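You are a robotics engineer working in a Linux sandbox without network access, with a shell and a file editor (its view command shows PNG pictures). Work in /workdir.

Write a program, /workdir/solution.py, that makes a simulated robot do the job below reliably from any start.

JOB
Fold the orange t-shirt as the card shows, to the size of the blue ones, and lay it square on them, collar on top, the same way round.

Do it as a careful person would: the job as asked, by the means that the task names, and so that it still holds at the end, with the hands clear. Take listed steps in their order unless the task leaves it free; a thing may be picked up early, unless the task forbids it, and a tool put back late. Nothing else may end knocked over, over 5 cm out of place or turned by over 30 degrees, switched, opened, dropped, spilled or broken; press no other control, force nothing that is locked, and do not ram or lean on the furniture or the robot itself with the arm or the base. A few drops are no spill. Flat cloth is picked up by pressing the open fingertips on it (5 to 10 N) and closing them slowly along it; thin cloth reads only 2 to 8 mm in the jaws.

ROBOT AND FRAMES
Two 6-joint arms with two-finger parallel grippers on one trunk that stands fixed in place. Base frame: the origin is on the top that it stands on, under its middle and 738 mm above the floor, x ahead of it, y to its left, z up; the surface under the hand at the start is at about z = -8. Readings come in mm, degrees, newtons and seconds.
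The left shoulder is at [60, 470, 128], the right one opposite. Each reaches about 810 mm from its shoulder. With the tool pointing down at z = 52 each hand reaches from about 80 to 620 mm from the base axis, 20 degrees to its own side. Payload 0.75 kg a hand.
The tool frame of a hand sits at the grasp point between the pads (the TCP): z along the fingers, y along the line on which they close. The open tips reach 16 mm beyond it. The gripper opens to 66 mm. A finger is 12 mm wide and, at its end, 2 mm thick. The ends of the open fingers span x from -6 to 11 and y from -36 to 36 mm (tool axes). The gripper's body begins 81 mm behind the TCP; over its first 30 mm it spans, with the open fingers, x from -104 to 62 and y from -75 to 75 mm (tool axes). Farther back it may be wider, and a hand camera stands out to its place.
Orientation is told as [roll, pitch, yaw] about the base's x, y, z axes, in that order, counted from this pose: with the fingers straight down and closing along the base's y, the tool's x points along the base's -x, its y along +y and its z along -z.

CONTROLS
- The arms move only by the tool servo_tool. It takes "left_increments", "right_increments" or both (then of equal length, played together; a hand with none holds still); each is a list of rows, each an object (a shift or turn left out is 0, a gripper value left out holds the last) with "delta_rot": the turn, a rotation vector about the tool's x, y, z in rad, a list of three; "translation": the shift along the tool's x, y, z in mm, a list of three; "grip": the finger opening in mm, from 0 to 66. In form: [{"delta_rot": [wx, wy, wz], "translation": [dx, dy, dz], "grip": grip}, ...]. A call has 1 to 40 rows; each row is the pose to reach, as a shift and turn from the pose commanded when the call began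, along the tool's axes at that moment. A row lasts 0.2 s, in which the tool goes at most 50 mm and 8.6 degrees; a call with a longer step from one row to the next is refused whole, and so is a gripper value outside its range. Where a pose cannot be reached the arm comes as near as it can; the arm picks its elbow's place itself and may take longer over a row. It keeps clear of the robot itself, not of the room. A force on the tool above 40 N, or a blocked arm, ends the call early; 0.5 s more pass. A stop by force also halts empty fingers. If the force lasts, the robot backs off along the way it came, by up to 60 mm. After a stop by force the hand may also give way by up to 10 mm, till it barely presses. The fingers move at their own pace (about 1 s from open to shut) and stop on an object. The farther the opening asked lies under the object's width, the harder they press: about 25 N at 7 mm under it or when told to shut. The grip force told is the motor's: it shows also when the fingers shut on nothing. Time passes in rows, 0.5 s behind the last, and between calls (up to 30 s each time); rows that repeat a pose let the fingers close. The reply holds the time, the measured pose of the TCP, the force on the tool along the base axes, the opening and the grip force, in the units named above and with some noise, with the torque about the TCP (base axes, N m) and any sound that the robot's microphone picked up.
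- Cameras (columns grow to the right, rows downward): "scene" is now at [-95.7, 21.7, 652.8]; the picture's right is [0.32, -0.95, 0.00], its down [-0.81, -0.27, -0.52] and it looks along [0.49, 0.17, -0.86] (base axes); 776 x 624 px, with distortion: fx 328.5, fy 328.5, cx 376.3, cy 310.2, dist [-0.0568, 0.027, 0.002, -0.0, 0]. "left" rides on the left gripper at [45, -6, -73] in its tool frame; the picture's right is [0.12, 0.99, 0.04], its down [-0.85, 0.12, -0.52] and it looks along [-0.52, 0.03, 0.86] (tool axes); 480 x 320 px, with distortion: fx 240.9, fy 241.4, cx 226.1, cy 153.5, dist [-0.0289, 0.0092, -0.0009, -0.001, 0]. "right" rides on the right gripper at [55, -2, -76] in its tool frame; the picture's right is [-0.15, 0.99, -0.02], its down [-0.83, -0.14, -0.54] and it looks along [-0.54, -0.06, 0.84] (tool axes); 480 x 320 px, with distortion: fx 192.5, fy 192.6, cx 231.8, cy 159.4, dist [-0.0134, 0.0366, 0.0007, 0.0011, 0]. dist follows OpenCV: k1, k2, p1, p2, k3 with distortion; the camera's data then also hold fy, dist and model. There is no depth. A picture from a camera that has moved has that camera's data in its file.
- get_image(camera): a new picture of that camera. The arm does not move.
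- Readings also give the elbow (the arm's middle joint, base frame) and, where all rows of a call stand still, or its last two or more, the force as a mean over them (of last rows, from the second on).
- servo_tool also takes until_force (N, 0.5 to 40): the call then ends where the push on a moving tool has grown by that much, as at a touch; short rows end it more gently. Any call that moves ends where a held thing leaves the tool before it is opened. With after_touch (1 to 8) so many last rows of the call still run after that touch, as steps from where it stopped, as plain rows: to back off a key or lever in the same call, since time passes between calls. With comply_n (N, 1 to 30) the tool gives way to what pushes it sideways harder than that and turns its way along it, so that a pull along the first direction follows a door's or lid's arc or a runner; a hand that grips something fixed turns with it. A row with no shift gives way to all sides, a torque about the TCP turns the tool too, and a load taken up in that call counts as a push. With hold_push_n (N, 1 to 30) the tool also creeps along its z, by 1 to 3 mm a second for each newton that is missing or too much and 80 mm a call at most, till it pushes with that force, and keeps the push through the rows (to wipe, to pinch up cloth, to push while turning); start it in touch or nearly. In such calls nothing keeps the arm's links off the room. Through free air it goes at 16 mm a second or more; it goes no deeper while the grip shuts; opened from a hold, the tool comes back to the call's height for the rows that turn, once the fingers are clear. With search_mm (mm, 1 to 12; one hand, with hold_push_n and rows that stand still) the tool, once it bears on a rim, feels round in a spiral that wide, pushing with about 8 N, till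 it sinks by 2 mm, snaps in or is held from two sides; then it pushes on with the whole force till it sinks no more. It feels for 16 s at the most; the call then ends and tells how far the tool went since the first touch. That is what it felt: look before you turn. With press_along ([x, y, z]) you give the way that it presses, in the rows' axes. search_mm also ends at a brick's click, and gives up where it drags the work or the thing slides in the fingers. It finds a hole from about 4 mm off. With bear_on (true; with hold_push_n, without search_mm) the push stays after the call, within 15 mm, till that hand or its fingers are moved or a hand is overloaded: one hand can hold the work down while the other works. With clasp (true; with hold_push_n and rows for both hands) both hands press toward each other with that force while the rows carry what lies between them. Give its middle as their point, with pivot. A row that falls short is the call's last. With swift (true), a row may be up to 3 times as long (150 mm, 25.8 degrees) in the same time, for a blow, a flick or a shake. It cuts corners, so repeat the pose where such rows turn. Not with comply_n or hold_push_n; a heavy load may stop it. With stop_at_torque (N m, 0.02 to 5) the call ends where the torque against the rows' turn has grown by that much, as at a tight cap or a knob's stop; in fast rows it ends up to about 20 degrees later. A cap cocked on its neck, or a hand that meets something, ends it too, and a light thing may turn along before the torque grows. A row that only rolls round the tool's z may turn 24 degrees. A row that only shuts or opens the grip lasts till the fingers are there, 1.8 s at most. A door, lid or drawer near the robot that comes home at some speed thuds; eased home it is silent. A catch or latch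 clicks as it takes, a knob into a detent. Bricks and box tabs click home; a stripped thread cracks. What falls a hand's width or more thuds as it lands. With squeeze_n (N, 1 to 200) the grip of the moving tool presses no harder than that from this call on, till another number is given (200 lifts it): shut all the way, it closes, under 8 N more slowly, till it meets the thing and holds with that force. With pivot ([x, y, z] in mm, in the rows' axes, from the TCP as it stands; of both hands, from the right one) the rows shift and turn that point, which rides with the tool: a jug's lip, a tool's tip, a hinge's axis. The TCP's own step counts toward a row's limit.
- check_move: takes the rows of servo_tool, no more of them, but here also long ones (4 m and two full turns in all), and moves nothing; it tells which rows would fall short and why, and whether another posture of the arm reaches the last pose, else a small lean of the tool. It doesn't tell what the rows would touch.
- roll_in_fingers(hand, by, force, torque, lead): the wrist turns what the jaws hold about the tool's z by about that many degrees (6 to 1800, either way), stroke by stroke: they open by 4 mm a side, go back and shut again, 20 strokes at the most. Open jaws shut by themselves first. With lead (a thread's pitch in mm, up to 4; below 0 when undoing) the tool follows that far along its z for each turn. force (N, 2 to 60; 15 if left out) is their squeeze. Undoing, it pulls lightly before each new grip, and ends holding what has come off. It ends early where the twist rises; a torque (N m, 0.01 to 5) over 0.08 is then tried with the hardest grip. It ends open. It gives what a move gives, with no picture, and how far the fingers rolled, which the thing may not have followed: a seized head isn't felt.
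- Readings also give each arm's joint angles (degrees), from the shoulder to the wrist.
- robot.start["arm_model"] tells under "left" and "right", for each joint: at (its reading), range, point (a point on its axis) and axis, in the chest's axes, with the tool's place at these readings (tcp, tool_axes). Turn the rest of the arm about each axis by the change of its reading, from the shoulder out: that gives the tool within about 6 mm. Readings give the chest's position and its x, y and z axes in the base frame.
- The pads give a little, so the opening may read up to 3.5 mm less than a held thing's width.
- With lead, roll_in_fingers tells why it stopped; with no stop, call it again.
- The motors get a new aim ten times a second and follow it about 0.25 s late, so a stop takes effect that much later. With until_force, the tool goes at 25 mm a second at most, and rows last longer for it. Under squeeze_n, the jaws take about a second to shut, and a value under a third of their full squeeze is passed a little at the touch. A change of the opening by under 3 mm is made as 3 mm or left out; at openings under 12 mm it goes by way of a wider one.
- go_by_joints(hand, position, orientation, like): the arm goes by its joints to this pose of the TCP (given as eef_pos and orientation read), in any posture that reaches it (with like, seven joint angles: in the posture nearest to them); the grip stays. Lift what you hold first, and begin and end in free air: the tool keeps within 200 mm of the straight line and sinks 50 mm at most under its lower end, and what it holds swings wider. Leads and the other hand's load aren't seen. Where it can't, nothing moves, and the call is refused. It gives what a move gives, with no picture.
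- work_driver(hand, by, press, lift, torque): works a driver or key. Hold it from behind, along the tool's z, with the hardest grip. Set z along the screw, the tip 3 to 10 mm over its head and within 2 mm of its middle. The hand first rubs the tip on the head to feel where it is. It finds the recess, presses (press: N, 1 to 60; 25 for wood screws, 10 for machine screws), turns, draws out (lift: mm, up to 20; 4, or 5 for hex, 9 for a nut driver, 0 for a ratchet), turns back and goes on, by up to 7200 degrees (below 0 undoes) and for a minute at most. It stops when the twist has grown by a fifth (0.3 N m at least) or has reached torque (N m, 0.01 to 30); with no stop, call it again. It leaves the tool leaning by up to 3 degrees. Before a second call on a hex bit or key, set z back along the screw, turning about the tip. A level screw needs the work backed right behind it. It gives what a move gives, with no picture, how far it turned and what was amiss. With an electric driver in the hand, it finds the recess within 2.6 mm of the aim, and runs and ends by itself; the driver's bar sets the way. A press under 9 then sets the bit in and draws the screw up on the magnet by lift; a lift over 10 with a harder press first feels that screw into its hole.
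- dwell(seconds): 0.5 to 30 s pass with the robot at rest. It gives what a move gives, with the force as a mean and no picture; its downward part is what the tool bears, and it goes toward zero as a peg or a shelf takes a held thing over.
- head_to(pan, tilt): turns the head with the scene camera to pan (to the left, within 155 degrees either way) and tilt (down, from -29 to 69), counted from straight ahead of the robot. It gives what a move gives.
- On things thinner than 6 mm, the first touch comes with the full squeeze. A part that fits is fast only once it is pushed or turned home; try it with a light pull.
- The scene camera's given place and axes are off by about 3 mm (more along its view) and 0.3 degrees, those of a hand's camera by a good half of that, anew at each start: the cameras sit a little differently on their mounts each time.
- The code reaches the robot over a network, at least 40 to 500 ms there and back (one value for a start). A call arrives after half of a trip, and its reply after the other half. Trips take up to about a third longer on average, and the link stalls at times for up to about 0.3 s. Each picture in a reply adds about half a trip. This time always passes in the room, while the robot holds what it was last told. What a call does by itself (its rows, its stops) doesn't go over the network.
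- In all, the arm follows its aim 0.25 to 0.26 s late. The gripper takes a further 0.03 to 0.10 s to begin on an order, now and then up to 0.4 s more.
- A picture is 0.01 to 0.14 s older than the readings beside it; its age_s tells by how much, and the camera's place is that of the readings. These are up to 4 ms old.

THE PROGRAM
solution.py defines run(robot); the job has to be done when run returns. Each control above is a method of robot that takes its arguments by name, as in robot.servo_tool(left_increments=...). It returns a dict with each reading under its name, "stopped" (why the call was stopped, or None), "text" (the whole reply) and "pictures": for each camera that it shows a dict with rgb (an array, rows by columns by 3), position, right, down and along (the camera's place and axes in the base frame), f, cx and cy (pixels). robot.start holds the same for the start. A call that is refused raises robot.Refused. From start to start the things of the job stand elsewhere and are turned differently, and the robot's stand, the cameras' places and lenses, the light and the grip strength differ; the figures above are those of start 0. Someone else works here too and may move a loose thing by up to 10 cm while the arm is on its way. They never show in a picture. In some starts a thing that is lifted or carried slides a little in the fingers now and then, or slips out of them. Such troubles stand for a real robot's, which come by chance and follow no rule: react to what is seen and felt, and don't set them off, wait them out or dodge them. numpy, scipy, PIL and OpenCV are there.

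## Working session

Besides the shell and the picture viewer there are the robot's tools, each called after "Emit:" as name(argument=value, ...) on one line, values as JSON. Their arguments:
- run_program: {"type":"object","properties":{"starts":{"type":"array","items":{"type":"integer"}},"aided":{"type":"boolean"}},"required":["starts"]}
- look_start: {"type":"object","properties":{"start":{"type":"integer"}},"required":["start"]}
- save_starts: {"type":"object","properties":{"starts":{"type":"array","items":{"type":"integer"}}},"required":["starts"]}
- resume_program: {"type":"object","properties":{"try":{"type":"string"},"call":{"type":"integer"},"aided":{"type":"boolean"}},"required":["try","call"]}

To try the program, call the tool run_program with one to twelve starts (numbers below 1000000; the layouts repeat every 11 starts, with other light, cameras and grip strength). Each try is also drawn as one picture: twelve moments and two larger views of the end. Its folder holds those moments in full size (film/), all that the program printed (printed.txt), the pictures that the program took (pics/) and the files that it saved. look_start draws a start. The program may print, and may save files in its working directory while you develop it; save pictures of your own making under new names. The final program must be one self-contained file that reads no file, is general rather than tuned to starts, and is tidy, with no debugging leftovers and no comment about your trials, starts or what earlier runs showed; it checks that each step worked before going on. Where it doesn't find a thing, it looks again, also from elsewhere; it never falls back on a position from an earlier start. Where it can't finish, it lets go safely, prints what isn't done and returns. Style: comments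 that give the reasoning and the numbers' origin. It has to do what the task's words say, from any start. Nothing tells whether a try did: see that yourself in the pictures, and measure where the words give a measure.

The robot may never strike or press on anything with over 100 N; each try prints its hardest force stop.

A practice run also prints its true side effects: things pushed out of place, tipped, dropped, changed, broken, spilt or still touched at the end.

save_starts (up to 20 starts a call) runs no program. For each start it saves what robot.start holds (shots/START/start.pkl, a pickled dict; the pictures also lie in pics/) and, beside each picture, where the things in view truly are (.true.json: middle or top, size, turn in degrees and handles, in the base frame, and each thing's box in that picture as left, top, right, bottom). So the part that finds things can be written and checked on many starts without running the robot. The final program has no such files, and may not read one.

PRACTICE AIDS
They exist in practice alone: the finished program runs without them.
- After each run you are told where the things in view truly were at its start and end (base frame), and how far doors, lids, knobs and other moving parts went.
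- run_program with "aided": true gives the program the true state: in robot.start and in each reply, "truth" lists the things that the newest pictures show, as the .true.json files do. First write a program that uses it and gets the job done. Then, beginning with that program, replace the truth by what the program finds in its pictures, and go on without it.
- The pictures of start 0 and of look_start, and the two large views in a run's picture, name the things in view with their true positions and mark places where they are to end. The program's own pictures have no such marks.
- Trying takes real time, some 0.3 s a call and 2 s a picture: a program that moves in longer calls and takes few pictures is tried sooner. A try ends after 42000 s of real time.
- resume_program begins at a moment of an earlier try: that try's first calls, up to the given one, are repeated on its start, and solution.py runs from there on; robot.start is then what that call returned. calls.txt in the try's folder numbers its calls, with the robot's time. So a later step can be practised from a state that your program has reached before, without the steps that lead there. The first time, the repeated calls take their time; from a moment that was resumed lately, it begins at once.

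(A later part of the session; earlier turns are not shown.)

```bash
cd /workdir; cat src/50_spreading.py; cat src/60_folding.py
```

```text
# ---------------------------------------------------------------------------
# Step 1 of the card: face down, spread flat.
# ---------------------------------------------------------------------------

HEM_X = 122.0    # the spread shirt reaches from here, just before the trunk, to the end of the arms' common reach


class Spreading(Pushing):
    side = 1    # the side of the table, 1 for the left, on which the pile does not stand

    def feel_table(self):
        """Sets both hands down on bare spots, a little deeper each time, till the table holds them up."""
        colours = level_map(self.picture(), 0.0)
        room = ndimage.distance_transform_edt(~(largest(is_orange(colours)) | largest(is_blue(colours))))
        aims = {}
        for hand in HANDS:
            spots = np.array([(x, y * SIDE[hand]) for y in (130, 200, 270, 340) for x in (440, 480, 330, 140)], float)
            spot = spots[np.argmax(np.minimum(value_at(room, spots), 60))]
            aims[hand] = changed(parked(hand), to=at(spot, 0), yaw=heading(outward(hand, spot)), grip=20)
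        aims = self.hover(aims, 20)
        for z in range(-2, -40, -5):
            self.arms.go({**{hand: changed(aim, z=z) for hand, aim in aims.items()}, "step": 8})
            self.floor = {hand: self.arms.measured(hand)[2] for hand in HANDS}
            if min(self.floor.values()) > z + 1.5:
                break
        self.table = float(np.mean(list(self.floor.values())))
        self.park()

    def survey(self):
        for hand in HANDS:
            self.arms.jump(hand, parked(hand))
        self.robot.head_to(pan=0, tilt=HEAD_TILT)
        self.feel_table()
        self.see_pile()
        self.side = 1 if self.pile.middle[1] < 0 else -1

    def lengthwise(self):
        """Both hands can lay the shirt only along x; of the two ways, the one nearer to the pile's own."""
        return np.array([np.sign(self.home.along[0]) or 1.0, 0.0])

    def clear_table(self):
        """Slides the pile beyond the reach of the spread shirt's sleeves."""
        self.slide_pile(Frame([320, -385 * self.side], self.lengthwise()),
                        lambda _: (self.side * self.pile.points[:, 1]).max() < -262)

    def draw_out(self, height):
        """Takes a heap in its middle at this height and drags it away from the pile, so that an end of the shirt trails."""
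        arms, side = self.arms, self.side
        middle = self.look(height - 10).points.mean(0)
        hand = "left" if middle[1] + 30 * side > 0 else "right"
        aim = changed(parked(hand), to=at(middle, self.floor[hand] + height), yaw=heading(outward(hand, middle)))
        arms.go({hand: changed(aim, z=140)}, {hand: aim, "step": 35},
                *[{hand: changed(aim, by=[0, 0, -1.2 * k], grip=0)} for k in (1, 2, 3, 4, 5)],
                {hand: changed(aim, z=200, grip=0)}, squeeze_n=20)
        self.check_hold([hand])
        arms.go({hand: self.carried(hand, [310, -70 * side, 370])},
                {hand: self.carried(hand, [310, side * (250 if SIDE[hand] == side else 190), 45]), "step": 45})
        self.let_go([hand])
        return "heap"

    def pass_on(self, hand):
        """Lets the shirt hang from one hand, trails its lowest point on the table and takes that with the other."""
        arms, other = self.arms, OTHER[hand]
        if arms.aim[other][6] == 0:
            aside = arms.aim[hand][:2] + 50 * SIDE[hand] * unit(self.span())
            arms.go({hand: self.carried(hand, at(aside, 330))},
                    {hand: self.carried(hand, at(aside, 420)), other: changed(arms.aim[other], grip=50)})
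        arms.go({hand: self.carried(hand, [285, -60 * SIDE[hand], 520]), other: parked(other)}, {},
                {hand: self.carried(hand, [300, 205 * SIDE[hand], 250]), "step": 40})
        self.check_hold([hand])
        shirt = self.look()
        self.pinch(shirt, {other: corner_grip(shirt, shirt.farthest([0, SIDE[other]]), 17)})

    def lay_diagonally(self, shirt, turn):
        """From any grip the lowest point is a far end of the shirt, so passing it on ends with one hand at a
        corner of the hem and the other at the opposite shoulder.  Laid down so, it shows a third corner."""
        for angle in turn - 90 * self.side + np.array([0, 45, -45, 90, -90, 135, -135, 180]):
            tip = shirt.farthest(toward(angle))
            hand = "left" if tip[1] + 100 * toward(angle)[1] > 0 else "right"
            grips = {hand: corner_grip(shirt, tip, 17)}
            if self.stances(grips, 90):
                break
        self.pinch(shirt, grips, slack=90)
        self.pass_on(hand)
        self.pass_on(OTHER[hand])
        y = 25 * self.side
        self.arms.go(self.pair([340, y], 340, 400))
        width = self.stretch(480)
        self.arms.go(self.pair([450, y], 310, width), {**self.pair([180, y], 30, width), "step": 45})
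        self.let_go(HANDS)
        return "diagonal"

    def corner_grips(self, shirt, left, right):
        """Grips of the left and the right hand on these two points, or None if the arms would have to cross."""
        grips = {"left": corner_grip(shirt, left, 13, 40), "right": corner_grip(shirt, right, 13, 40)}
        return grips if abs(wrap(heading(left - right) - 90)) < 140 and self.stances(grips, 90) else None

    def hang(self, shirt, grips, width):
        """Lets the shirt hang from two grips that are at most this far apart.  Returns their distance."""
        self.pinch(shirt, grips, slack=90)
        self.lift_pair(np.array([340, 0]), 445)
        return self.stretch(width)

    def lay_by_hem(self, shirt, grips):
        """Lays the shirt toward the robot; the side that faced the robot comes to lie underneath."""
        width = self.hang(shirt, grips, 298)
        self.robot.snap()  #DEV
        self.arms.go(*[{**self.pair([x, 0], z, width), "step": step}
                       for x, z, step in ((550, 428, 40), (HEM_X + 70, 40, 45), (HEM_X, 12, 30))])
        self.let_go(HANDS, away={hand: np.array([-12, 15 * SIDE[hand]]) for hand in HANDS})
        return "hem"

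    def lay_by_shoulders(self, shirt, grips):
        """Lays the shirt so that its hem lies open and, once taken up, leaves the front facing the robot."""
        width = self.hang(shirt, grips, 275)
        if len(self.look(200).white_print()) > 300:
            # The front faces the robot already.  Sideways on, the hands can swap sides and so keep it that way.
            angle, legs = 90 - 90 * self.side, [(300, -110, 430), (290, 215, 130), (290, 215, 60)]
        else:
            angle, legs = 90, [(500, 0, 425), (200, 0, 100), (150, 0, 45)]
        log('shoulders', angle)  #DEV
        self.lift_pair(np.array([legs[0][0], self.side * legs[0][1]]), legs[0][2], angle)
        self.arms.go(*[{**self.pair([x, self.side * y], z, width, angle), "step": 42} for x, y, z in legs[1:]])
        self.let_go(HANDS)
        return "shoulders" if angle == 90 else "sideways"

    def fetch(self, shirt, corners):
        """Drags the shirt by the farther of two corners to where both hands reach them."""
        tip = max(corners.left, corners.right, key=lambda point: dist(point, [280, 0]))
        way = np.array([280, 0]) - (corners.left + corners.right) / 2
        hand = "left" if tip[1] + way[1] / 2 > 0 else "right"
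        self.pinch(shirt, {hand: corner_grip(shirt, tip)}, slack=90)
        self.arms.go({hand: self.carried(hand, at(tip + way, 50))})
        self.let_go([hand])
        return "fetch"

    def lay_anew(self, shirt, pattern, done):
        """Takes the next step toward the spread shirt and returns its name; done lists the steps so far."""
        if shirt.area < 45000 and done[-1:] != ["heap"] and done[-2:] != ["failed"] * 2:
            return self.draw_out(25 if done else 48)
        hem, shoulders = pattern.hem, pattern.shoulders
        # Taken straight, the hem keeps the upper side up; taken crosswise, it turns the shirt over.
        straight, crosswise = (hem.left, hem.right), (hem.right, hem.left)
        if done[-1:] == ["sideways"]:
            hem_ways = [straight]
        elif pattern.face_up or done[-1:] == ["shoulders"]:
            hem_ways = [crosswise]
        else:
            hem_ways = [straight, crosswise]
        if done[-3:] == ["hem"] * 3:
            hem_ways = []
        stuck = done[-2:] == ["failed"] * 2 or (len(done) > 6 and "diagonal" not in done[-7:])
        if pattern.score > 23 and not stuck:
            for most in (55, 100):
                for lay, corners, ways in ((self.lay_by_hem, hem, hem_ways),
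                                           (self.lay_by_shoulders, shoulders, itertools.permutations(shoulders[:2]))):
                    for way in ways if corners.miss < most and dist(corners.left, corners.right) > 150 else ():
                        grips = self.corner_grips(shirt, *way)
                        if grips:
                            return lay(shirt, grips)
        return self.lay_diagonally(shirt, (0, 0, 50, -50)[len(done) % 4])

    def spread_out(self):
        done = []
        for _ in range(16):
            shirt = self.look()
            pattern = Pattern(shirt)
            log('pattern', shirt.area, float(pattern.score), heading(pattern.along), 'hem', pattern.hem.miss, 'sh', pattern.shoulders.miss, 'up', pattern.face_up)  #DEV
            if shirt.area > 120000 and abs(heading(pattern.along)) < 20 and len(shirt.white_print()) < 300:
                spread = Spread(shirt)
                log('spread', spread.origin, heading(spread.along), 'w', spread.width, 'l', spread.length, 'sl', spread.sleeve, 'miss', spread.missing)  #DEV
                # A smooth shirt measures about 310 by 418 mm; a sleeve that reaches under 168 mm may be tucked under.
                fault = max(294 - spread.width, 406 - spread.length, 168 - spread.sleeve, spread.missing - 16)
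                if fault <= 2 * max(done.count("hem") - 2, 0) and dist(spread.origin, [HEM_X, 0]) < 45:
                    return
            if self.arms.reply['time_s'] > self.cap: raise SystemExit  #DEV
            try:
                done.append(self.attempt(self.lay_anew, shirt, pattern, done, tries=1))
            except Trouble:
                done.append("failed")
            log('STEP', done[-1])  #DEV
        raise Trouble("the shirt does not come to lie spread out")


# ---------------------------------------------------------------------------
# Steps 2 and 3 of the card: sides and sleeves in, hem up to the collar.
# ---------------------------------------------------------------------------


def end_grips(oblong, depth):
    """Grips of both hands on the end of an oblong that is opposite the collar, a little in from its corners."""
    u, v = oblong.local(oblong.points)
    grips = {}
    for side in (1, -1):
        out = np.median(border(u, side * v, u.min() + 25, u.min() + 60)) - 24
        edge = oblong.place(-np.median(border(side * v, -u, out - 10, out + 10)), side * out)
        grips["left" if side * oblong.along[0] > 0 else "right"] = edge_grip(edge, oblong.along, depth)
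    return grips


class Folding(Spreading):
    def fold_side(self, shirt, middle, side):
        """Folds one side in by its sleeve and its corner of the hem; the edge stays taut between the hands."""
        inward = -side * middle.across
        corner, sleeve = shirt.farthest(-inward - middle.along), shirt.farthest(0.6 * middle.along - inward)
        sleeve_hand, hem_hand = HANDS[::side]
        grips = {sleeve_hand: edge_grip(sleeve, -shirt.pointing(sleeve), 22), hem_hand: corner_grip(shirt, corner, 11, 34)}
        shifts = self.pinch(shirt, grips, slack=60, lift=14)
        radii = {hand: side * middle.local(grip.point)[1] - self.pile.width / 2 for hand, grip in grips.items()}
        hinges = {hand: grip.point + shifts[hand] + radii[hand] * inward for hand, grip in grips.items()}
        hinges[hem_hand] -= 6 * middle.along
        log('fold', *radii.values())  #DEV

        def leg(across, up, rest, lean):
            """Each hand so many radii inward and up from its hinge.  The round fold takes up 20 mm of the flap.
            The short flap at the hem is too stiff to turn over by itself, so that hand rolls it over."""
            return {**apart({hand: self.tilted(
                hand, at(hinges[hand] + inward * (across * radii[hand] - max(across, 0) * 20),
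                         self.floor[hand] + up * radii[hand] + rest + (5 if hand == sleeve_hand else 0)),
                -inward * lean * (1 if hand == hem_hand else 0.3)) for hand in HANDS}), "step": 32}

        self.arms.go(leg(-0.62, 0.5, 28, 35), leg(0, 0.75, 26, 70), leg(0.9, 0.2, 32, 70), leg(1, 0, 20, 60))
        self.check_hold(HANDS)
        self.let_go(HANDS, away={hand: 20 * inward for hand in HANDS}, opening=24)

    def fold_left_side(self):
        shirt = self.look()
        self.fold_side(shirt, Spread(shirt), 1)

    def fold_right_side(self):
        """The second fold runs parallel to the first, the pile's width from it."""
        shirt = self.look()
        x, y = shirt.points.T
        edge = border(x, y, x.min() + 70, x.max() - 50)
        slope, start = np.polyfit(72 + 4 * np.arange(len(edge)), edge, 1)
        first = Frame([x.min(), start], [1, slope])
        log('edge', first.origin, heading(first.along))  #DEV
        self.fold_side(shirt, Frame(first.place(0, -self.pile.width / 2), first.along), -1)

    def fold_hem_up(self):
        shirt = self.look(8)
        strip = Oblong(shirt.points, [1, 0])
        grips = end_grips(strip, 26)
        shifts = self.pinch(shirt, grips, lift=14)
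        half = dist(grips["left"].point, grips["right"].point) / 2 + 4
        # The round fold takes up 10 mm.  The hem stays 8 to 30 mm short of the collar, so that it does not stick out.
        end = np.clip(2 * (strip.length - self.pile.length) - 10, strip.length - 30, strip.length - 8) - 26

        def leg(u, z, lean):
            return {**apart({hand: self.tilted(hand, at(strip.place(u, SIDE[hand] * half) + shifts[hand], self.floor[hand] + z),
                                               -lean * strip.along) for hand in HANDS}), "step": 32}

        # Up and down at 45 degrees, the cloth hangs straight from the hands and does not drag the rest along.
        self.arms.go(leg(95, 100, 0), leg(end / 2, end / 2, 0), leg(end - 130, 158, 10), leg(end - 45, 73, 20), leg(end, 24, 20))
        self.check_hold(HANDS)
        self.let_go(HANDS, away={hand: 25 * strip.along for hand in HANDS}, opening=26)

    def check_size(self, oblong, length, leeway):
        """Raises Trouble unless the shirt is folded to the pile's width and this length, with nothing sticking out."""
        u, v = oblong.local(oblong.points)
        beyond = max(abs(v).max() - oblong.width / 2, abs(u - oblong.length / 2).max() - oblong.length / 2)
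        log('size', oblong.middle, heading(oblong.along), 'w', oblong.width, 'l', oblong.length, 'beyond', beyond, 'fill', len(u) / oblong.width / oblong.length)  #DEV
        if max(abs(oblong.width - self.pile.width), abs(oblong.length - length) * self.pile.length / length, beyond) > 17 + leeway:
            raise Trouble(f"the shirt is folded to {oblong.width:.0f} by {oblong.length:.0f} mm, with {beyond:.0f} mm sticking out")

    def fold(self, leeway):
        self.attempt(self.fold_left_side)
        self.attempt(self.fold_right_side)
        self.check_size(Oblong(self.look(8).points, [1, 0]), 2 * self.pile.length, leeway)
        self.attempt(self.fold_hem_up)
        self.check_size(squared(self.look(14).mask, 0), self.pile.length, leeway)
```

```bash
cd /workdir; cat src/70_stacking.py; ls src dev; cat dev/build.sh dev/res.py dev/b6.py dev/exp6.py dev/last.sh
```

```text
# ---------------------------------------------------------------------------
# Step 4 of the card: turn it over, onto the pile.
# ---------------------------------------------------------------------------


class Stacking(Folding):
    def slide_packet(self, angle, goal, wanted):
        """Slides the folded shirt, whose heading is about angle, to a place and a wanted heading.
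        Four fingertips pin all its layers together, so that it keeps its shape."""
        packet = squared(self.look(14).mask, angle)
        turn = wrap(wanted - heading(packet.along))
        log('slide', packet.middle, heading(packet.along), packet.width, packet.length)  #DEV

        def leg(share, z, step):
            # In a turn the soft arms cut the corner, by about 14 mm each in 90 degrees.
            line, half = toward(90 + (share - 1 / 3) * turn), 60 + 14 * share * abs(turn) / 90
            middle = packet.middle + share * (goal - packet.middle)
            return {**{hand: facing(hand, middle + SIDE[hand] * half * line, self.floor[hand] + z, -SIDE[hand] * line, 60)
                       for hand in HANDS}, "step": step}

        self.arms.go(leg(0, 80, 48), *[leg(share, 9, 25) for share in np.linspace(0, 1, 7)], leg(1, 80, 40))
        self.park()

    def swap_places(self):
        """Slides the packet aside and the pile into the middle.  Turning the packet over will swap its ends,
        so it is left pointing against the pile."""
        goal = np.array([280, 190 * self.side])
        if self.lengthwise()[0] < 0:
            self.attempt(self.slide_packet, 0, goal, 0)
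        else:
            self.attempt(self.slide_packet, 0, np.array([320, 100 * self.side]), -90 * self.side, tries=1)
            self.attempt(self.slide_packet, -90 * self.side, goal, 180, tries=1)
        self.slide_pile(Frame([305, -55 * self.side], self.lengthwise()), lambda rest: rest < 28)

    def holding(self, frame, spots, back, z, pitch=0, step=32):
        """A leg with the hands over their spots (u, v) in a frame, so much nearer to its collar and pointing toward that."""
        return {**{hand: pitched(facing(hand, frame.place(u + back, v), self.floor[hand] + z, -np.sign(v) * frame.across, 0),
                                 pitch * frame.along) for hand, (u, v) in spots.items()}, "step": step}

    def turn_over_onto_pile(self):
        """Hung from its fold, the packet stays flat.  It is laid down with the other face up, the collar first."""
        arms, pile, shirt = self.arms, self.pile, self.look(14)
        packet = squared(shirt.mask, heading(-pile.along))
        log('packet', packet.middle, heading(packet.along), packet.width, packet.length)  #DEV
        grips = end_grips(packet, 30)
        spots = {hand: packet.local(grip.point) for hand, grip in grips.items()}
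        self.pinch(shirt, grips, lift=14, aims=self.holding(packet, spots, 0, 0))
        hang = packet.length - 30
        arms.go(self.holding(packet, spots, 35, 100), self.holding(packet, spots, 60, hang + PILE_HEIGHT + 35))
        self.check_hold(HANDS)
        self.robot.snap()  #DEV
        # 3 mm outward each keep the fold taut.
        spots = {hand: (u + (pile.length - packet.length) / 2, -v - 3 * np.sign(v)) for hand, (u, v) in spots.items()}
        frame, top = Frame(pile.origin, pile.along), PILE_HEIGHT
        self.stacked = True
        for tries_left in (2, 1, 0):
            # The loose ends are swept over the table and the pile's edge, or the hem would curl under.
            arms.go(*[self.holding(frame, spots, *leg) for leg in (
                (hang + 70, top + hang + 30), (hang + 70, top + hang - 30), (hang + 30, top + hang - 55, 5),
                (hang - 100, top + hang - 55, 20), (30, top + 65, 30), (6, top + 20, 32))])
            self.check_hold(HANDS)
            points = self.look(top + 14).points
            laid = Oblong(points[pile.local(points)[0] > 55], pile.along, by_sides=False)
            miss = pile.place((pile.length + packet.length) / 2, 0) - laid.place(laid.length, 0) + 6 * pile.along
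            log('laid', Frame([0, 0], pile.along).local(miss), laid.width)  #DEV
            frame.origin = frame.origin + miss * min(1, 30 / max(np.linalg.norm(miss), 1))
            if (abs(miss @ pile.across) < 7 and -18 < miss @ pile.along < 12) or not tries_left:
                break
            arms.go(self.holding(frame, spots, 70, top + 110, 20), self.holding(frame, spots, hang - 40, top + hang + 35))
        arms.go(self.holding(frame, spots, 0, top + 18, 32))
        self.let_go(HANDS, away={hand: -35 * pile.along for hand in HANDS})

    def pat(self):
        """Presses the air out of the packet, from the collar to the fold."""
        def leg(u, z):
            spots = {hand: (u, 56 * SIDE[hand] * np.sign(self.pile.along[0])) for hand in HANDS}
            aims = self.holding(self.pile, spots, 0, PILE_HEIGHT + z)
            return {**{hand: changed(aims[hand], grip=44) for hand in HANDS}, "step": 40 if z > 30 else 22}

        self.arms.go(leg(0.75 * self.pile.length, 80),
                     *[leg(share * self.pile.length, z) for share in (0.75, 0.5, 0.22) for z in (55, 4, 4, 55)])
        self.park()


class Job(Stacking):
    def work(self):
        self.attempt(self.survey)
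        self.clear_table()
        self.spread_out()
        self.fold(20)
        self.swap_places()
        self.attempt(self.turn_over_onto_pile, tries=1)
        self.look(54)
        self.attempt(self.pat, tries=1)
        self.look(54)
        self.slide_pile(self.home, lambda rest: rest < 28)
dev:
b1.py
b2.py
b3.py
b4.py
b5.py
b6.py
b7.py
build.sh
cam.py
data.py
exp2.py
exp3.py
exp4.py
exp5.py
exp6.py
exp7.py
fit1.py
fit2.py
fit3.py
half.npy
ids.py
last.sh
lib.py
lib0.py
lib1.py
looks.py
mock.py
mocktest.py
neck.py
pick.py
pile2.py
pushsim.py
reach2.py
res.py
runmock.py
seq.py
sh2.py
sheet.py
spreads.pkl
src_010
src_011
src_026
trace.py
util.py
wide.py

src:
10_geometry.py
20_arms.py
30_vision.py
40_handling.py
45_pushing.py
50_spreading.py
60_folding.py
70_stacking.py
#!/bin/sh
cd /workdir && cat src/*.py dev/trace.py dev/ids.py $1 > solution.py
# res.py TRY CALL body.py : builds solution.py that restores the job state of that moment and runs body(job, robot)
import sys,pickle,glob,numpy as np
tr,call,body=sys.argv[1],int(sys.argv[2]),sys.argv[3]
S=pickle.load(open(f'/workdir/runs/{tr}/shots.pkl','rb'))
s=min(S,key=lambda s:abs(s['n']-call)); assert s['n']==call,[x['n'] for x in S]
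def plain(v):
    if isinstance(v,dict): return {k:plain(x) for k,x in v.items()}
    return v.tolist() if hasattr(v,'tolist') else v
src=''.join(open(f).read() for f in sorted(glob.glob('/workdir/src/*.py'))+['/workdir/dev/trace.py',body])
src+=f'''
def run(robot):
    robot = Spy(robot); robot.n = {call}; job = robot.job = Job(robot)
    vars(job).update({plain(s['job'])!r})
    job.arms.aim = {{h: np.array(v) for h, v in {plain(s['st'])!r}.items()}}; job.arms.unsure = set()
    if type(robot.r).__name__ == 'Mock': robot.r.restore(job, tool_pose)
    mock_hooks(job, robot); job.cap = 1e9
    try: body(job, robot)
    except Trouble as e: log('TROUBLE', e); robot.snap()
'''
open('/workdir/solution.py','w').write(src)
def body(job, robot):
    job.see_pile(); job.home = Frame(job.pile.middle, job.pile.along)
    if type(robot.r).__name__ == 'Mock': job.fold(100)
    job.swap_places()
    job.attempt(job.turn_over_onto_pile, tries=1)
    job.look(54)
    job.attempt(job.pat, tries=1)
    job.look(54)
    job.slide_pile(job.home, lambda rest: rest < 28)
def run(robot):
    robot = Spy(robot); job = robot.job = Job(robot); job.cap = 260; mock_hooks(job, robot)
    try: job.work()
    except Trouble as e: log('GAVE UP', e)
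    except SystemExit: log('CAP')
#!/bin/sh
# last.sh res ncol half [all] : log + pictures of the newest run
cd /workdir; d=$(ls -d runs/0* runs/1* 2>/dev/null | sort | tail -1); r=$(basename $d | cut -c1-3); s=$(basename $d | sed 's/.*start//'); echo $d
grep -v "park\|get_i\|stops so far: [0-9]*, the hardest at [0-9]* N'\]" $d/log.txt | cut -c1-185; python3 dev/seq.py $r $s:0-999 $@
```

```bash
cd /workdir; cat dev/trace.py dev/ids.py; cat dev/b5.py dev/b4.py; sed -n 1,200p dev/src_026/70_stacking.py; cat dev/seq.py dev/pick.py
```

```text
# ===== development tracing (not part of the final program) =====
import pickle as _pickle, time as _time, sys as _sys
np.set_printoptions(precision=1, suppress=True, linewidth=220)
_LOG = open('log.txt', 'w', buffering=1)
def log(*a): _LOG.write(' '.join(f'{x:.2f}' if isinstance(x, float) else str(x) for x in a) + '\n')
class Spy:
    def __init__(s, robot):
        s.r = robot; s.start = robot.start; s.Refused = robot.Refused; s.n = 0; s.t0 = _time.time(); s.T = None; s.B = None; s.shots = []; s.job = None; s.marks = []; s.see(robot.start)
    def see(s, o):
        for th in o.get('truth') or []:
            if 'orange' in th['name']: s.T = th
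        b = [th for th in o.get('truth') or [] if 'blue' in th['name']]
        if b: s.B = max(b, key=lambda t: t['top_z'])
    def __getattr__(s, name):
        def call(**kw):
            f = _sys._getframe(1); st = []
            while f and f.f_code.co_name not in ('run', '<module>'):
                if f.f_code.co_name not in ('go', '_play', 'do', 'attempt', 'picture', 'look', 'snap', 'work', '<lambda>', 'spread_step'): st.append(f.f_code.co_name)
                f = f.f_back
            tag = '.'.join(st[:3][::-1])
            try: o = getattr(s.r, name)(**kw)
            except s.Refused as e: log('REFUSED', tag, e); raise
            s.n += 1; s.see(o)
            line = f"{s.n} t={o.get('time_s')} r={_time.time()-s.t0:.0f} {name[:5]} {tag}"
            for h in HANDS:
                if name != 'check_move' and (h + '_increments' in kw or kw.get('hand') == h):
                    a = Arms.__new__(Arms); a.reply = o
                    line += f" | {h[0]} {a.measured(h)} g{o[h+'_grip_force']:.0f} F{np.round(o[h+'_ft_force']).astype(int)}"
            if name == 'get_image':
                p = o['pictures'][kw['camera']]
                s.shots.append(dict(tag=tag, n=s.n, cam=kw['camera'], pic={k: v for k, v in p.items() if k != 'rgb'}, T=s.T, B=s.B, marks=[],
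                                    st={h: v.copy() for h, v in s.job.arms.aim.items()}, z=getattr(s.job, 'table', -5), yc=getattr(s.job, 'lane', 0),
                                    job={k: v for k, v in vars(s.job).items() if isinstance(v, (int, float, str, dict))}))
                s.save()
                if s.T and kw['camera'] == 'scene': line += f" {np.array(s.T['own_corners'] + [s.T['neck']]).astype(int).tolist()} open {s.T['lies_open']} top {s.T['top_z']}"
            log(' '.join(line.split()))
            extra = [x for x in o['text'].split('\n') if x and not x.startswith(('time_s', 'left_', 'right_', 'chest', 'head', 'left joints', 'right joints', 'stops so', 'picture'))]
            if extra and name != 'get_image': log('   TEXT', extra)
            return o
        return call
    def note(s, *a):
        log('   note', *a); s.shots[-1]['note'] = a; s.save()
    def snap(s, *cams):
        for c in cams or ['scene']: s.get_image(camera=c); s.shots[-1]['snap'] = True; s.save()
    def save(s): _pickle.dump(s.shots, open('shots.pkl', 'wb'))
    def mark(s, *pts):
        sc = [x for x in s.shots if x['cam'] == 'scene' and not x.get('snap')]
        if sc: sc[-1]['marks'].append(np.array([np.asarray(p, float)[:2] for p in pts])); s.save()
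def mock_hooks(job, robot):
    if type(robot.r).__name__ != 'Mock': return
    plan, see, st = job.plan_push, job.see_pile, []
    def plan2(goal, shirt):
        r = plan(goal, shirt); st[:] = [Frame(job.pile.middle, job.pile.along), pushed(job.pile, r[0], 1)]; return r
    def see2():
        if st:
            m = robot.r; mv = lambda p: [*st[1].place(*st[0].local(np.array(p[:2]))), p[2]]
            for t in m.blue: t['corners'] = [mv(c) for c in t['corners']]; t['centre'] = mv(t['centre'])
            m.pilepoly = np.array(m.blue[1]['corners'], np.float32)[:, :2]
            if job.stacked: m.X = np.array([mv(p) for p in m.X])
            st.clear()
        see()
    slide = job.slide_packet
    def slide2(angle, goal, wanted):
        slide(angle, goal, wanted); m = robot.r; A, B = Frame((m.X.min(0) + m.X.max(0))[:2] / 2, toward(angle)), Frame(goal, toward(wanted))
        m.X = np.array([[*B.place(*A.local(p[:2])), p[2]] for p in m.X])
    job.plan_push, job.see_pile, job.slide_packet = plan2, see2, slide2
IDS={(328.5, 376.3): 0, (356.0, 381.0): 1, (390.5, 367.2): 2, (360.6, 369.3): 3, (440.2, 391.4): 4, (360.6, 394.2): 5, (445.2, 386.9): 6, (381.0, 400.6): 7, (365.7, 403.1): 8, (357.1, 386.6): 9, (382.6, 374.0): 10, (358.3, 381.7): 11, (392.0, 376.8): 12, (397.6, 408.8): 13, (394.1, 390.3): 14, (438.1, 400.0): 15, (395.9, 401.7): 16, (385.1, 401.4): 17, (385.6, 386.0): 18, (416.6, 379.8): 19}
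def start_id(robot):
    p=robot.start['pictures']['scene']; return IDS.get((p['f'],p['cx']),-1)
def body(job, robot):
    arms = job.arms; shirt = job.look(14); job.pile = find_pile(shirt.picture, job.table)
    job.pinch_options = dict(squeeze_n=20)
    job.correction = lambda hand, *a: np.array({'left': (2, 1.5), 'right': (-4, 4.5)}[hand])
    packet = Oblong(shirt.points, [1, 0])
    grips = job.end_grips(shirt, packet, -1, 30)
    log('grips', [g.point for g in grips.values()])
    shifts = job.pinch(shirt, grips, lift=14, aims={h: np.array([*grips[h].point, job.floor[h], -90 * SIDE[h], 0, -SIDE[h] * 25, 0]) for h in HANDS})
    robot.snap()
    base = {h: changed(arms.aim[h], lean=[0, -25 * SIDE[h]], yaw=-90 * SIDE[h], by=[0, 3 * SIDE[h], 0]) for h in HANDS}
    def leg(x, z, lean=0):
        return {**{h: pitched(changed(base[h], to=[x], z=job.floor[h] + z), [lean, 0]) for h in HANDS}, 'step': 32}
    arms.go(leg(290, 100), leg(300, 235))
    robot.snap('scene', 'left')
    arms.go(leg(300, 200), leg(330, 170, -12), leg(390, 115, -25), leg(450, 50, -30), leg(475, 18, -30))
    robot.snap('scene')
    job.let_go(HANDS, away={hand: np.array([35., 0]) for hand in HANDS}, opening=30)
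    job.look(14)
def body(job, robot):
    arms = job.arms; shirt = job.look(14); pile = job.pile = find_pile(shirt.picture, job.table)
    def pair(c, phi, z):
        return {h: np.array([*(c + SIDE[h] * 62 * toward(phi)), job.floor[h] + z, phi - 90 - 90 * SIDE[h], *(-26 * SIDE[h] * toward(phi)), 60.]) for h in HANDS}
    def stroke(c0, c1, p0, p1):
        arms.go(pair(c0, p0, 80), {**pair(c0, p0, 6), 'step': 30}, *[{**pair(c0 + k * (c1 - c0), p0 + k * (p1 - p0), 6), 'step': 25} for k in np.linspace(0, 1, 7)])
        robot.snap()
        job.park()
    stroke(shirt.points.mean(0), np.array([300, -100.]), 60, 150)
    shirt = job.look(14)
    stroke(shirt.points.mean(0), np.array([300, -170.]), 60, 150)
    job.look(14)
    # curved push
    L = 'left'; goal = np.array([320, 130.]); turn = 50.
    way = goal - pile.middle; d = toward(heading(way) - turn / 2); n = pile.across
    through = pile.middle - left_of(d) * np.radians(turn) / np.linalg.norm(way) * 75**2
    contact = through - d * ((through - pile.middle) @ n + pile.width / 2) / (d @ n)
    log('contact', contact, pile.local(contact))
    def aim(k, back=0, z=7):
        r = contact - back * n - pile.middle
        p = pile.middle + k * way + np.linalg.norm(r) * toward(heading(r) + k * turn)
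        return {L: np.array([*p, job.floor[L] + z, heading(n) + k * turn, *(25 * toward(heading(n) + k * turn)), 66.]), 'step': 30}
    arms.go({**aim(0, 22, 80), 'step': 48}, aim(0, 22), *[aim(k) for k in np.linspace(0, 1, 6)])
    robot.snap()
    arms.go(aim(1, 20), aim(1, 20, 80)); job.park()
    p = find_pile(job.picture(), job.table); log('pile', p.middle, heading(p.along), robot.B)
import sys; sys.path.insert(0,'/workdir/dev')
from sh2 import *
# seq.py run start:lo-hi,start:lo-hi res ncol half
run=sys.argv[1]; res=float(sys.argv[3]); ncol=int(sys.argv[4]); h=int(sys.argv[5]) if len(sys.argv)>5 else 200
ims=[]
for part in sys.argv[2].split(','):
    st,r=part.split(':'); lo,hi=map(int,r.split('-'))
    for d in dirs(run,st):
        ims+=[tile(d,s,res,(h,h)) for s in shots(d) if lo<=s['n']<=hi and (s['cam']=='scene' or len(sys.argv)>6)]
grid(ims,ncol)
import sys; sys.path.insert(0,'/workdir/dev')
from sh2 import *
# pick.py res ncol half dz run:start:n,n ...
res=float(sys.argv[1]); ncol=int(sys.argv[2]); h=int(sys.argv[3]); dz=float(sys.argv[4]); ims=[]
for part in sys.argv[5:]:
    run,st,ns=part.split(':'); ns=list(map(int,ns.split(',')))
    for d in dirs(run,st): ims+=[tile(d,s,res,(h,h),None,dz) for s in shots(d) if s['n'] in ns]
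grid(ims,ncol)sed: can't read dev/src_026/70_stacking.py: No such file or directory
```

```bash
cd /workdir; ls runs | tail -40; cat dev/mock.py dev/runmock.py
```

```text
011_start17
011_start2
011_start3
011_start4
011_start5
011_start6
011_start7
011_start8
011_start9
012_start6
013_start7
014_start6
015_start6
016_start6
017_start6
018_start6
019_start6
020_start6
021_start6
022_start6
023_start6
024_start6
025_start6
026_start6
027_start6
028_start6
029_start6
030_start6
mock_start0
mock_start1
mock_start10
mock_start17
mock_start2
mock_start3
mock_start4
mock_start5
mock_start6
mock_start7
mock_start8
mock_start9
"""Crude offline stand-in: ideal arms + single-layer PBD cloth. Only for catching coding errors."""
import sys,pickle,json,os; sys.path.insert(0,'/workdir/dev')
from util import *
from scipy.spatial import Delaunay
HALF=np.array([[0,0],[147,0],[140,255],[172,240],[222,305],[128,385],[55,402],[50,412],[0,400]],float)
if os.path.exists('/workdir/dev/half.npy'): HALF=np.load('/workdir/dev/half.npy')
POLY=np.vstack([HALF[1:],(HALF*[-1,1])[-2:0:-1]])
def mesh(h=19):
    B=np.vstack([np.linspace(a,b,max(1,round(np.linalg.norm(b-a)/h)),endpoint=False) for a,b in zip(POLY,np.roll(POLY,-1,0))])
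    c=POLY.astype(np.float32)
    I=[(x+(j%2)*h/2,y) for j,y in enumerate(np.arange(0,430,h*.866)) for x in np.arange(-14*h,260,h)]
    U=np.vstack([B,[p for p in I if cv2.pointPolygonTest(c,(float(p[0]),float(p[1])),True)>h*.5]])
    T=Delaunay(U).simplices; T=T[[cv2.pointPolygonTest(c,tuple(map(float,U[t].mean(0))),True)>1 for t in T]]
    return U,T
U,TRI=mesh()
ED={}
for t in TRI:
    for k in range(3): ED.setdefault(tuple(sorted((t[k],t[k-1]))),[]).append(t[k-2])
E=np.array(list(ED)); EB=np.array([v for v in ED.values() if len(v)==2])
def colour(E):
    out=[]
    for e in E:
        for used,l in out:
            if e[0] not in used and e[1] not in used: used.update(e); l.append(e); break
        else: out.append((set(e),[e]))
    return [(np.array(l)[:,0],np.array(l)[:,1],np.linalg.norm(U[np.array(l)[:,0]]-U[np.array(l)[:,1]],axis=1)) for _,l in out]
CE,CB=colour(E),colour(EB)
near=lambda p:int(np.linalg.norm(U-p,axis=1).argmin())
KEY=[near(HALF[1]*[-1,1]),near(HALF[1]),near(HALF[4]),near(HALF[4]*[-1,1]),near(HALF[-1])]
class Mock:
    class Refused(Exception): pass
    def __init__(s,start,state='heap',seed=0,sol=None):
        s.rng=np.random.default_rng(seed); s.sol=sol
        s0=pickle.load(open(f'/workdir/shots/{start}/start.pkl','rb')); s.cam=s0['pictures']['scene']
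        th=json.load(open(f'/workdir/shots/{start%11}/pics/000_scene.true.json'))['things']
        s.blue=sorted([t for t in th if 'blue' in t['name']],key=lambda t:t['top_z']); c=[t for t in th if 'orange' in t['name']][0]['centre']
        s.z=s.blue[1]['top_z']-40; s.t=0; s.busy=0; s.pics=[]
        s.pose={h:(np.array(s0[h+'_eef_pos'],float),rpy(*s0[h+'_orientation'])) for h in('left','right')}
        s.grip={h:66. for h in s.pose}; s.held={}; s.land=np.zeros(len(U))
        s.pilepoly=np.array(s.blue[1]['corners'],np.float32)[:,:2]
        if state=='heap':
            a=s.rng.uniform(0,6.28); W=(U-U.mean(0))@np.array([[np.cos(a),np.sin(a)],[-np.sin(a),np.cos(a)]])*[1,s.rng.choice([-1,1])]
            s.X=np.column_stack([W+c[:2],np.full(len(U),s.z+450.)])+s.rng.normal(0,2,(len(U),3)); s.V=np.zeros_like(s.X)
            i=s.rng.integers(len(U)); p=np.array([c[0],c[1],s.z+450.]); s.X+=p-s.X[i]
            for k in range(260): s.step({0:([i],(p-[0,0,max(0,k-120)*3])[None])})
            for k in range(30): s.step({})
        else:
            y0=100 if s.blue[1]['centre'][1]<0 else -90
            s.X=np.column_stack([U[:,1]+120,y0-U[:,0]*(-1 if state=='down' else 1),np.full(len(U),s.z+2.)]); s.V=np.zeros_like(s.X)
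        s.start={**s.reply(),'arm_model':s0['arm_model'],'pictures':{'scene':s.render()}}
    def restore(s,job,tool_pose):
        s.head_to(0,54); s.flat(110,job.lane)
        for h,a in job.arms.aim.items(): s.pose[h]=tool_pose(a); s.grip[h]=a[6]
    def flat(s,x,y):
        s.X=np.column_stack([U[:,1]+x,y+U[:,0],np.full(len(U),s.z+2.)]); s.V=np.zeros_like(s.X); s.held={}
    def step(s,pins,dt=.02):
        s.V[:,2]-=9810*dt; s.V*=.93; P=s.X+s.V*dt; w=np.ones(len(U))
        for i,p in pins.values(): w[i]=0; P[i]=p
        a=s.pilepoly; e=np.roll(a,-1,0)-a; d=s.X[:,None,:2]-a; cr=e[:,0]*d[...,1]-e[:,1]*d[...,0]
        floor=s.z+2+38*((cr>0).all(1)|(cr<0).all(1))
        on=(P[:,2]<floor)&(w>0); P[on,:2]=s.X[on,:2]; P[on,2]=floor[on]+s.rng.uniform(0,.5,on.sum()); w[on]=.3
        for it in range(3):
            for i,p in pins.values():
                d=P-p[0]; L=np.linalg.norm(d,axis=1)+1e-9; P-=d*(np.maximum(0,1-1.02*np.linalg.norm(U-U[i[0]],axis=1)/L)*(w>0))[:,None]
            for grp,k in([(CB,.12)] if it==0 else [])+[(CE,1.)]:
                for a,b,r in grp:
                    d=P[a]-P[b]; L=np.sqrt((d*d).sum(1))+1e-9; d*=(k*(L-r)/L/(w[a]+w[b]+1e-9))[:,None]
                    P[a]-=d*w[a,None]; P[b]+=d*w[b,None]
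            P[:,2]=np.maximum(P[:,2],floor)
        m=P[:,:2]-s.X[:,:2]; L=np.linalg.norm(m,axis=1)+1e-9; P[on,:2]-=(m*np.minimum(1,1.2/L)[:,None])[on]
        s.clock=getattr(s,'clock',0)+1; s.land[P[:,2]>floor+14]=s.clock
        s.V=(P-s.X)/dt; s.X=P
    def truth(s):
        X=np.round(s.X)
        return [dict(name='orange t-shirt',centre=X.mean(0).round().tolist(),own_corners=X[KEY[:4]].tolist(),neck=X[KEY[4]].tolist(),top_z=X[:,2].max(),lies_open=.5,corners=X[KEY[:4]].tolist())]+s.blue[::-1]
    def reply(s):
        o={'stopped':None,'text':'','pictures':{},'time_s':round(s.t,1),'truth':s.truth()}
        for h,(p,R) in s.pose.items():
            o[h+'_eef_pos']=s.actual(h).tolist(); o[h+'_orientation']=Rot.from_matrix(R@DOWN).as_euler('xyz',degrees=True).tolist()
            o[h+'_opening']=max(s.grip[h],4 if h in s.held else 0); o[h+'_grip_force']=20*(s.grip[h]<1); o[h+'_ft_force']=[0,0,4+max(0,s.actual(h)[2]-p[2])]
        return o
    def actual(s,h):
        p,R=s.pose[h]; p=p+[0,0,max(0,s.z-(p[2]+16*R[2,2]))]
        if len(s.held)==2:
            o='left' if h=='right' else 'right'; d=p+16*R[:,2]-s.pose[o][0]-16*s.pose[o][1][:,2]; L=np.linalg.norm(d)
            m=np.linalg.norm(U[s.held[h]][:,None]-U[s.held[o]][None],axis=-1).min()+10
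            if L>m: p=p-d/L*(L-m)*.4
        return p
    def go_by_joints(s,hand,position,orientation):
        s.pose[hand]=(np.array(position),rpy(*orientation)); s.t+=1.5; return s.reply()
    def dwell(s,seconds): s.t+=seconds; return s.reply()
    def check_move(s,**k): return {**s.reply(),'text':'all rows are reached'}
    def head_to(s,pan,tilt):
        a,t=np.radians([pan,tilt]); u=np.array([np.cos(a),np.sin(a),0]); al=u*np.cos(t)-[0,0,np.sin(t)]; r=np.array([u[1],-u[0],0])
        s.cam={**s.cam,'along':al,'right':r,'down':np.cross(al,r),'position':np.array([-88,70*u[1],657.])}; s.t+=1.2; return s.reply()
    def servo_tool(s,swift=False,**kw):
        inc={k.split('_')[0]:v for k,v in kw.items() if k.endswith('increments')}; json.dumps(kw)
        n={len(v) for v in inc.values()}; assert len(n)==1 and 1<=max(n)<=40
        base=dict(s.pose); f=3 if swift else 1; awake=0
        for k in range(max(n)+2):
            prev={h:s.actual(h)+16*s.pose[h][1][:,2] for h in s.pose}
            for h,rows in inc.items():
                r=rows[min(k,len(rows)-1)]; p0,R0=base[h]; p=p0+R0@r['translation']; R=R0@Rot.from_rotvec(r['delta_rot']).as_matrix()
                assert np.linalg.norm(p-s.pose[h][0])<=50*f and np.degrees(Rot.from_matrix(R.T@s.pose[h][1]).magnitude())<=8.6*f
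                s.pose[h]=(p,R); g=r.get('grip',s.grip[h]); assert 0<=g<=66
                tip=p+16*R[:,2]
                if tip[2]<s.z-20: print('MOCK: deep',h,tip)
                if g<3 and s.grip[h]>=3:
                    d=np.linalg.norm(s.X[:,:2]-tip[:2],axis=1)+np.maximum(0,abs(s.X[:,2]-tip[2])-50)
                    i=np.nonzero(d<max(13,d.min()+1))[0]
                    if d.min()<22: s.held[h]=i[np.argsort(d[i])]
                if g>8: s.held.pop(h,None)
                s.grip[h]=g
            if s.held: awake=4
            if awake:
                awake-=1; s.busy+=.2; cur={h:s.actual(h)+16*s.pose[h][1][:,2] for h in s.held}
                for j in range(1,11): s.step({h:(i,np.tile(prev[h]+(cur[h]-prev[h])*j/10+[0,0,4],(len(i),1))) for h,i in s.held.items()})
            s.t+=.2
        return s.reply()
    def render(s):
        im=np.full((624,776,3),200,np.uint8); px=lambda P:np.round(project(s.cam,P)*16).astype(np.int32)
        for t in s.blue:
            C=np.array(t['corners'],float); i=np.argsort(C[:,2]); a=C[i[:2],:2].mean(0); b=C[i[2:],:2].mean(0); u=(b-a)/np.linalg.norm(b-a); v=np.array([-u[1],u[0]])
            f=lambda L:px(np.array([[*(a+u*y+v*x),t['top_z']-10] for x,y in L]))
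            cv2.fillPoly(im,[f([(-75,8),(75,8),(82,16),(89,195),(55,212),(50,222),(25,213),(0,211),(-25,213),(-50,222),(-55,212),(-89,195),(-82,16)])],(70,110,180),cv2.LINE_AA,4)
            cv2.polylines(im,[f([(55*np.cos(q),212-52*np.sin(q)) for q in np.linspace(0,3.14,12)])],False,(55,88,145),6,cv2.LINE_AA,4)
        X=s.X; n=np.cross(X[TRI[:,1]]-X[TRI[:,0]],X[TRI[:,2]]-X[TRI[:,0]]); front=(n*(s.cam['position']-X[TRI[:,0]])).sum(1)>0
        c=U[TRI].mean(1); fish=((c[:,0]/52)**2+((c[:,1]-275)/24)**2<1)&~front; wave=(abs(c[:,0])<55)&(abs(c[:,1]-228)<5)&~front
        uv=px(X)
        for k in np.argsort(s.land[TRI].mean(1)+X[TRI,2].mean(1)*.01):
            cv2.fillConvexPoly(im,uv[TRI[k]],(205,205,195) if fish[k] else (70,55,65) if wave[k] else (190,110,40),8,4)
        s.pics.append(im); return {**s.cam,'rgb':im}
    def get_image(s,camera): s.t+=.2; return {**s.reply(),'pictures':{camera:s.render()}}
import sys,os,runpy,time,shutil,traceback; sys.path.insert(0,'/workdir/dev')
from mock import *
state=sys.argv[1]
for st in map(int,sys.argv[2].split(',')):
    d=f'/workdir/runs/mock_start{st}'; shutil.rmtree(d,ignore_errors=True); os.makedirs(d+'/pics'); os.chdir(d); t=time.time()
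    m=Mock(st,state,seed=st+100*int(sys.argv[3]) if len(sys.argv)>3 else st)
    try: runpy.run_path('/workdir/solution.py')['run'](m)
    except Exception: traceback.print_exc()
    S=pickle.load(open('shots.pkl','rb')) if os.path.exists('shots.pkl') else []
    for k,(im,s) in enumerate(zip(m.pics[1:],S)): cv2.imwrite(f'pics/{k+1:03d}_{s["cam"]}.png',im[:,:,::-1])
    print('start',st,'robot s',round(m.t),'busy',round(m.busy),'real',round(time.time()-t))
```

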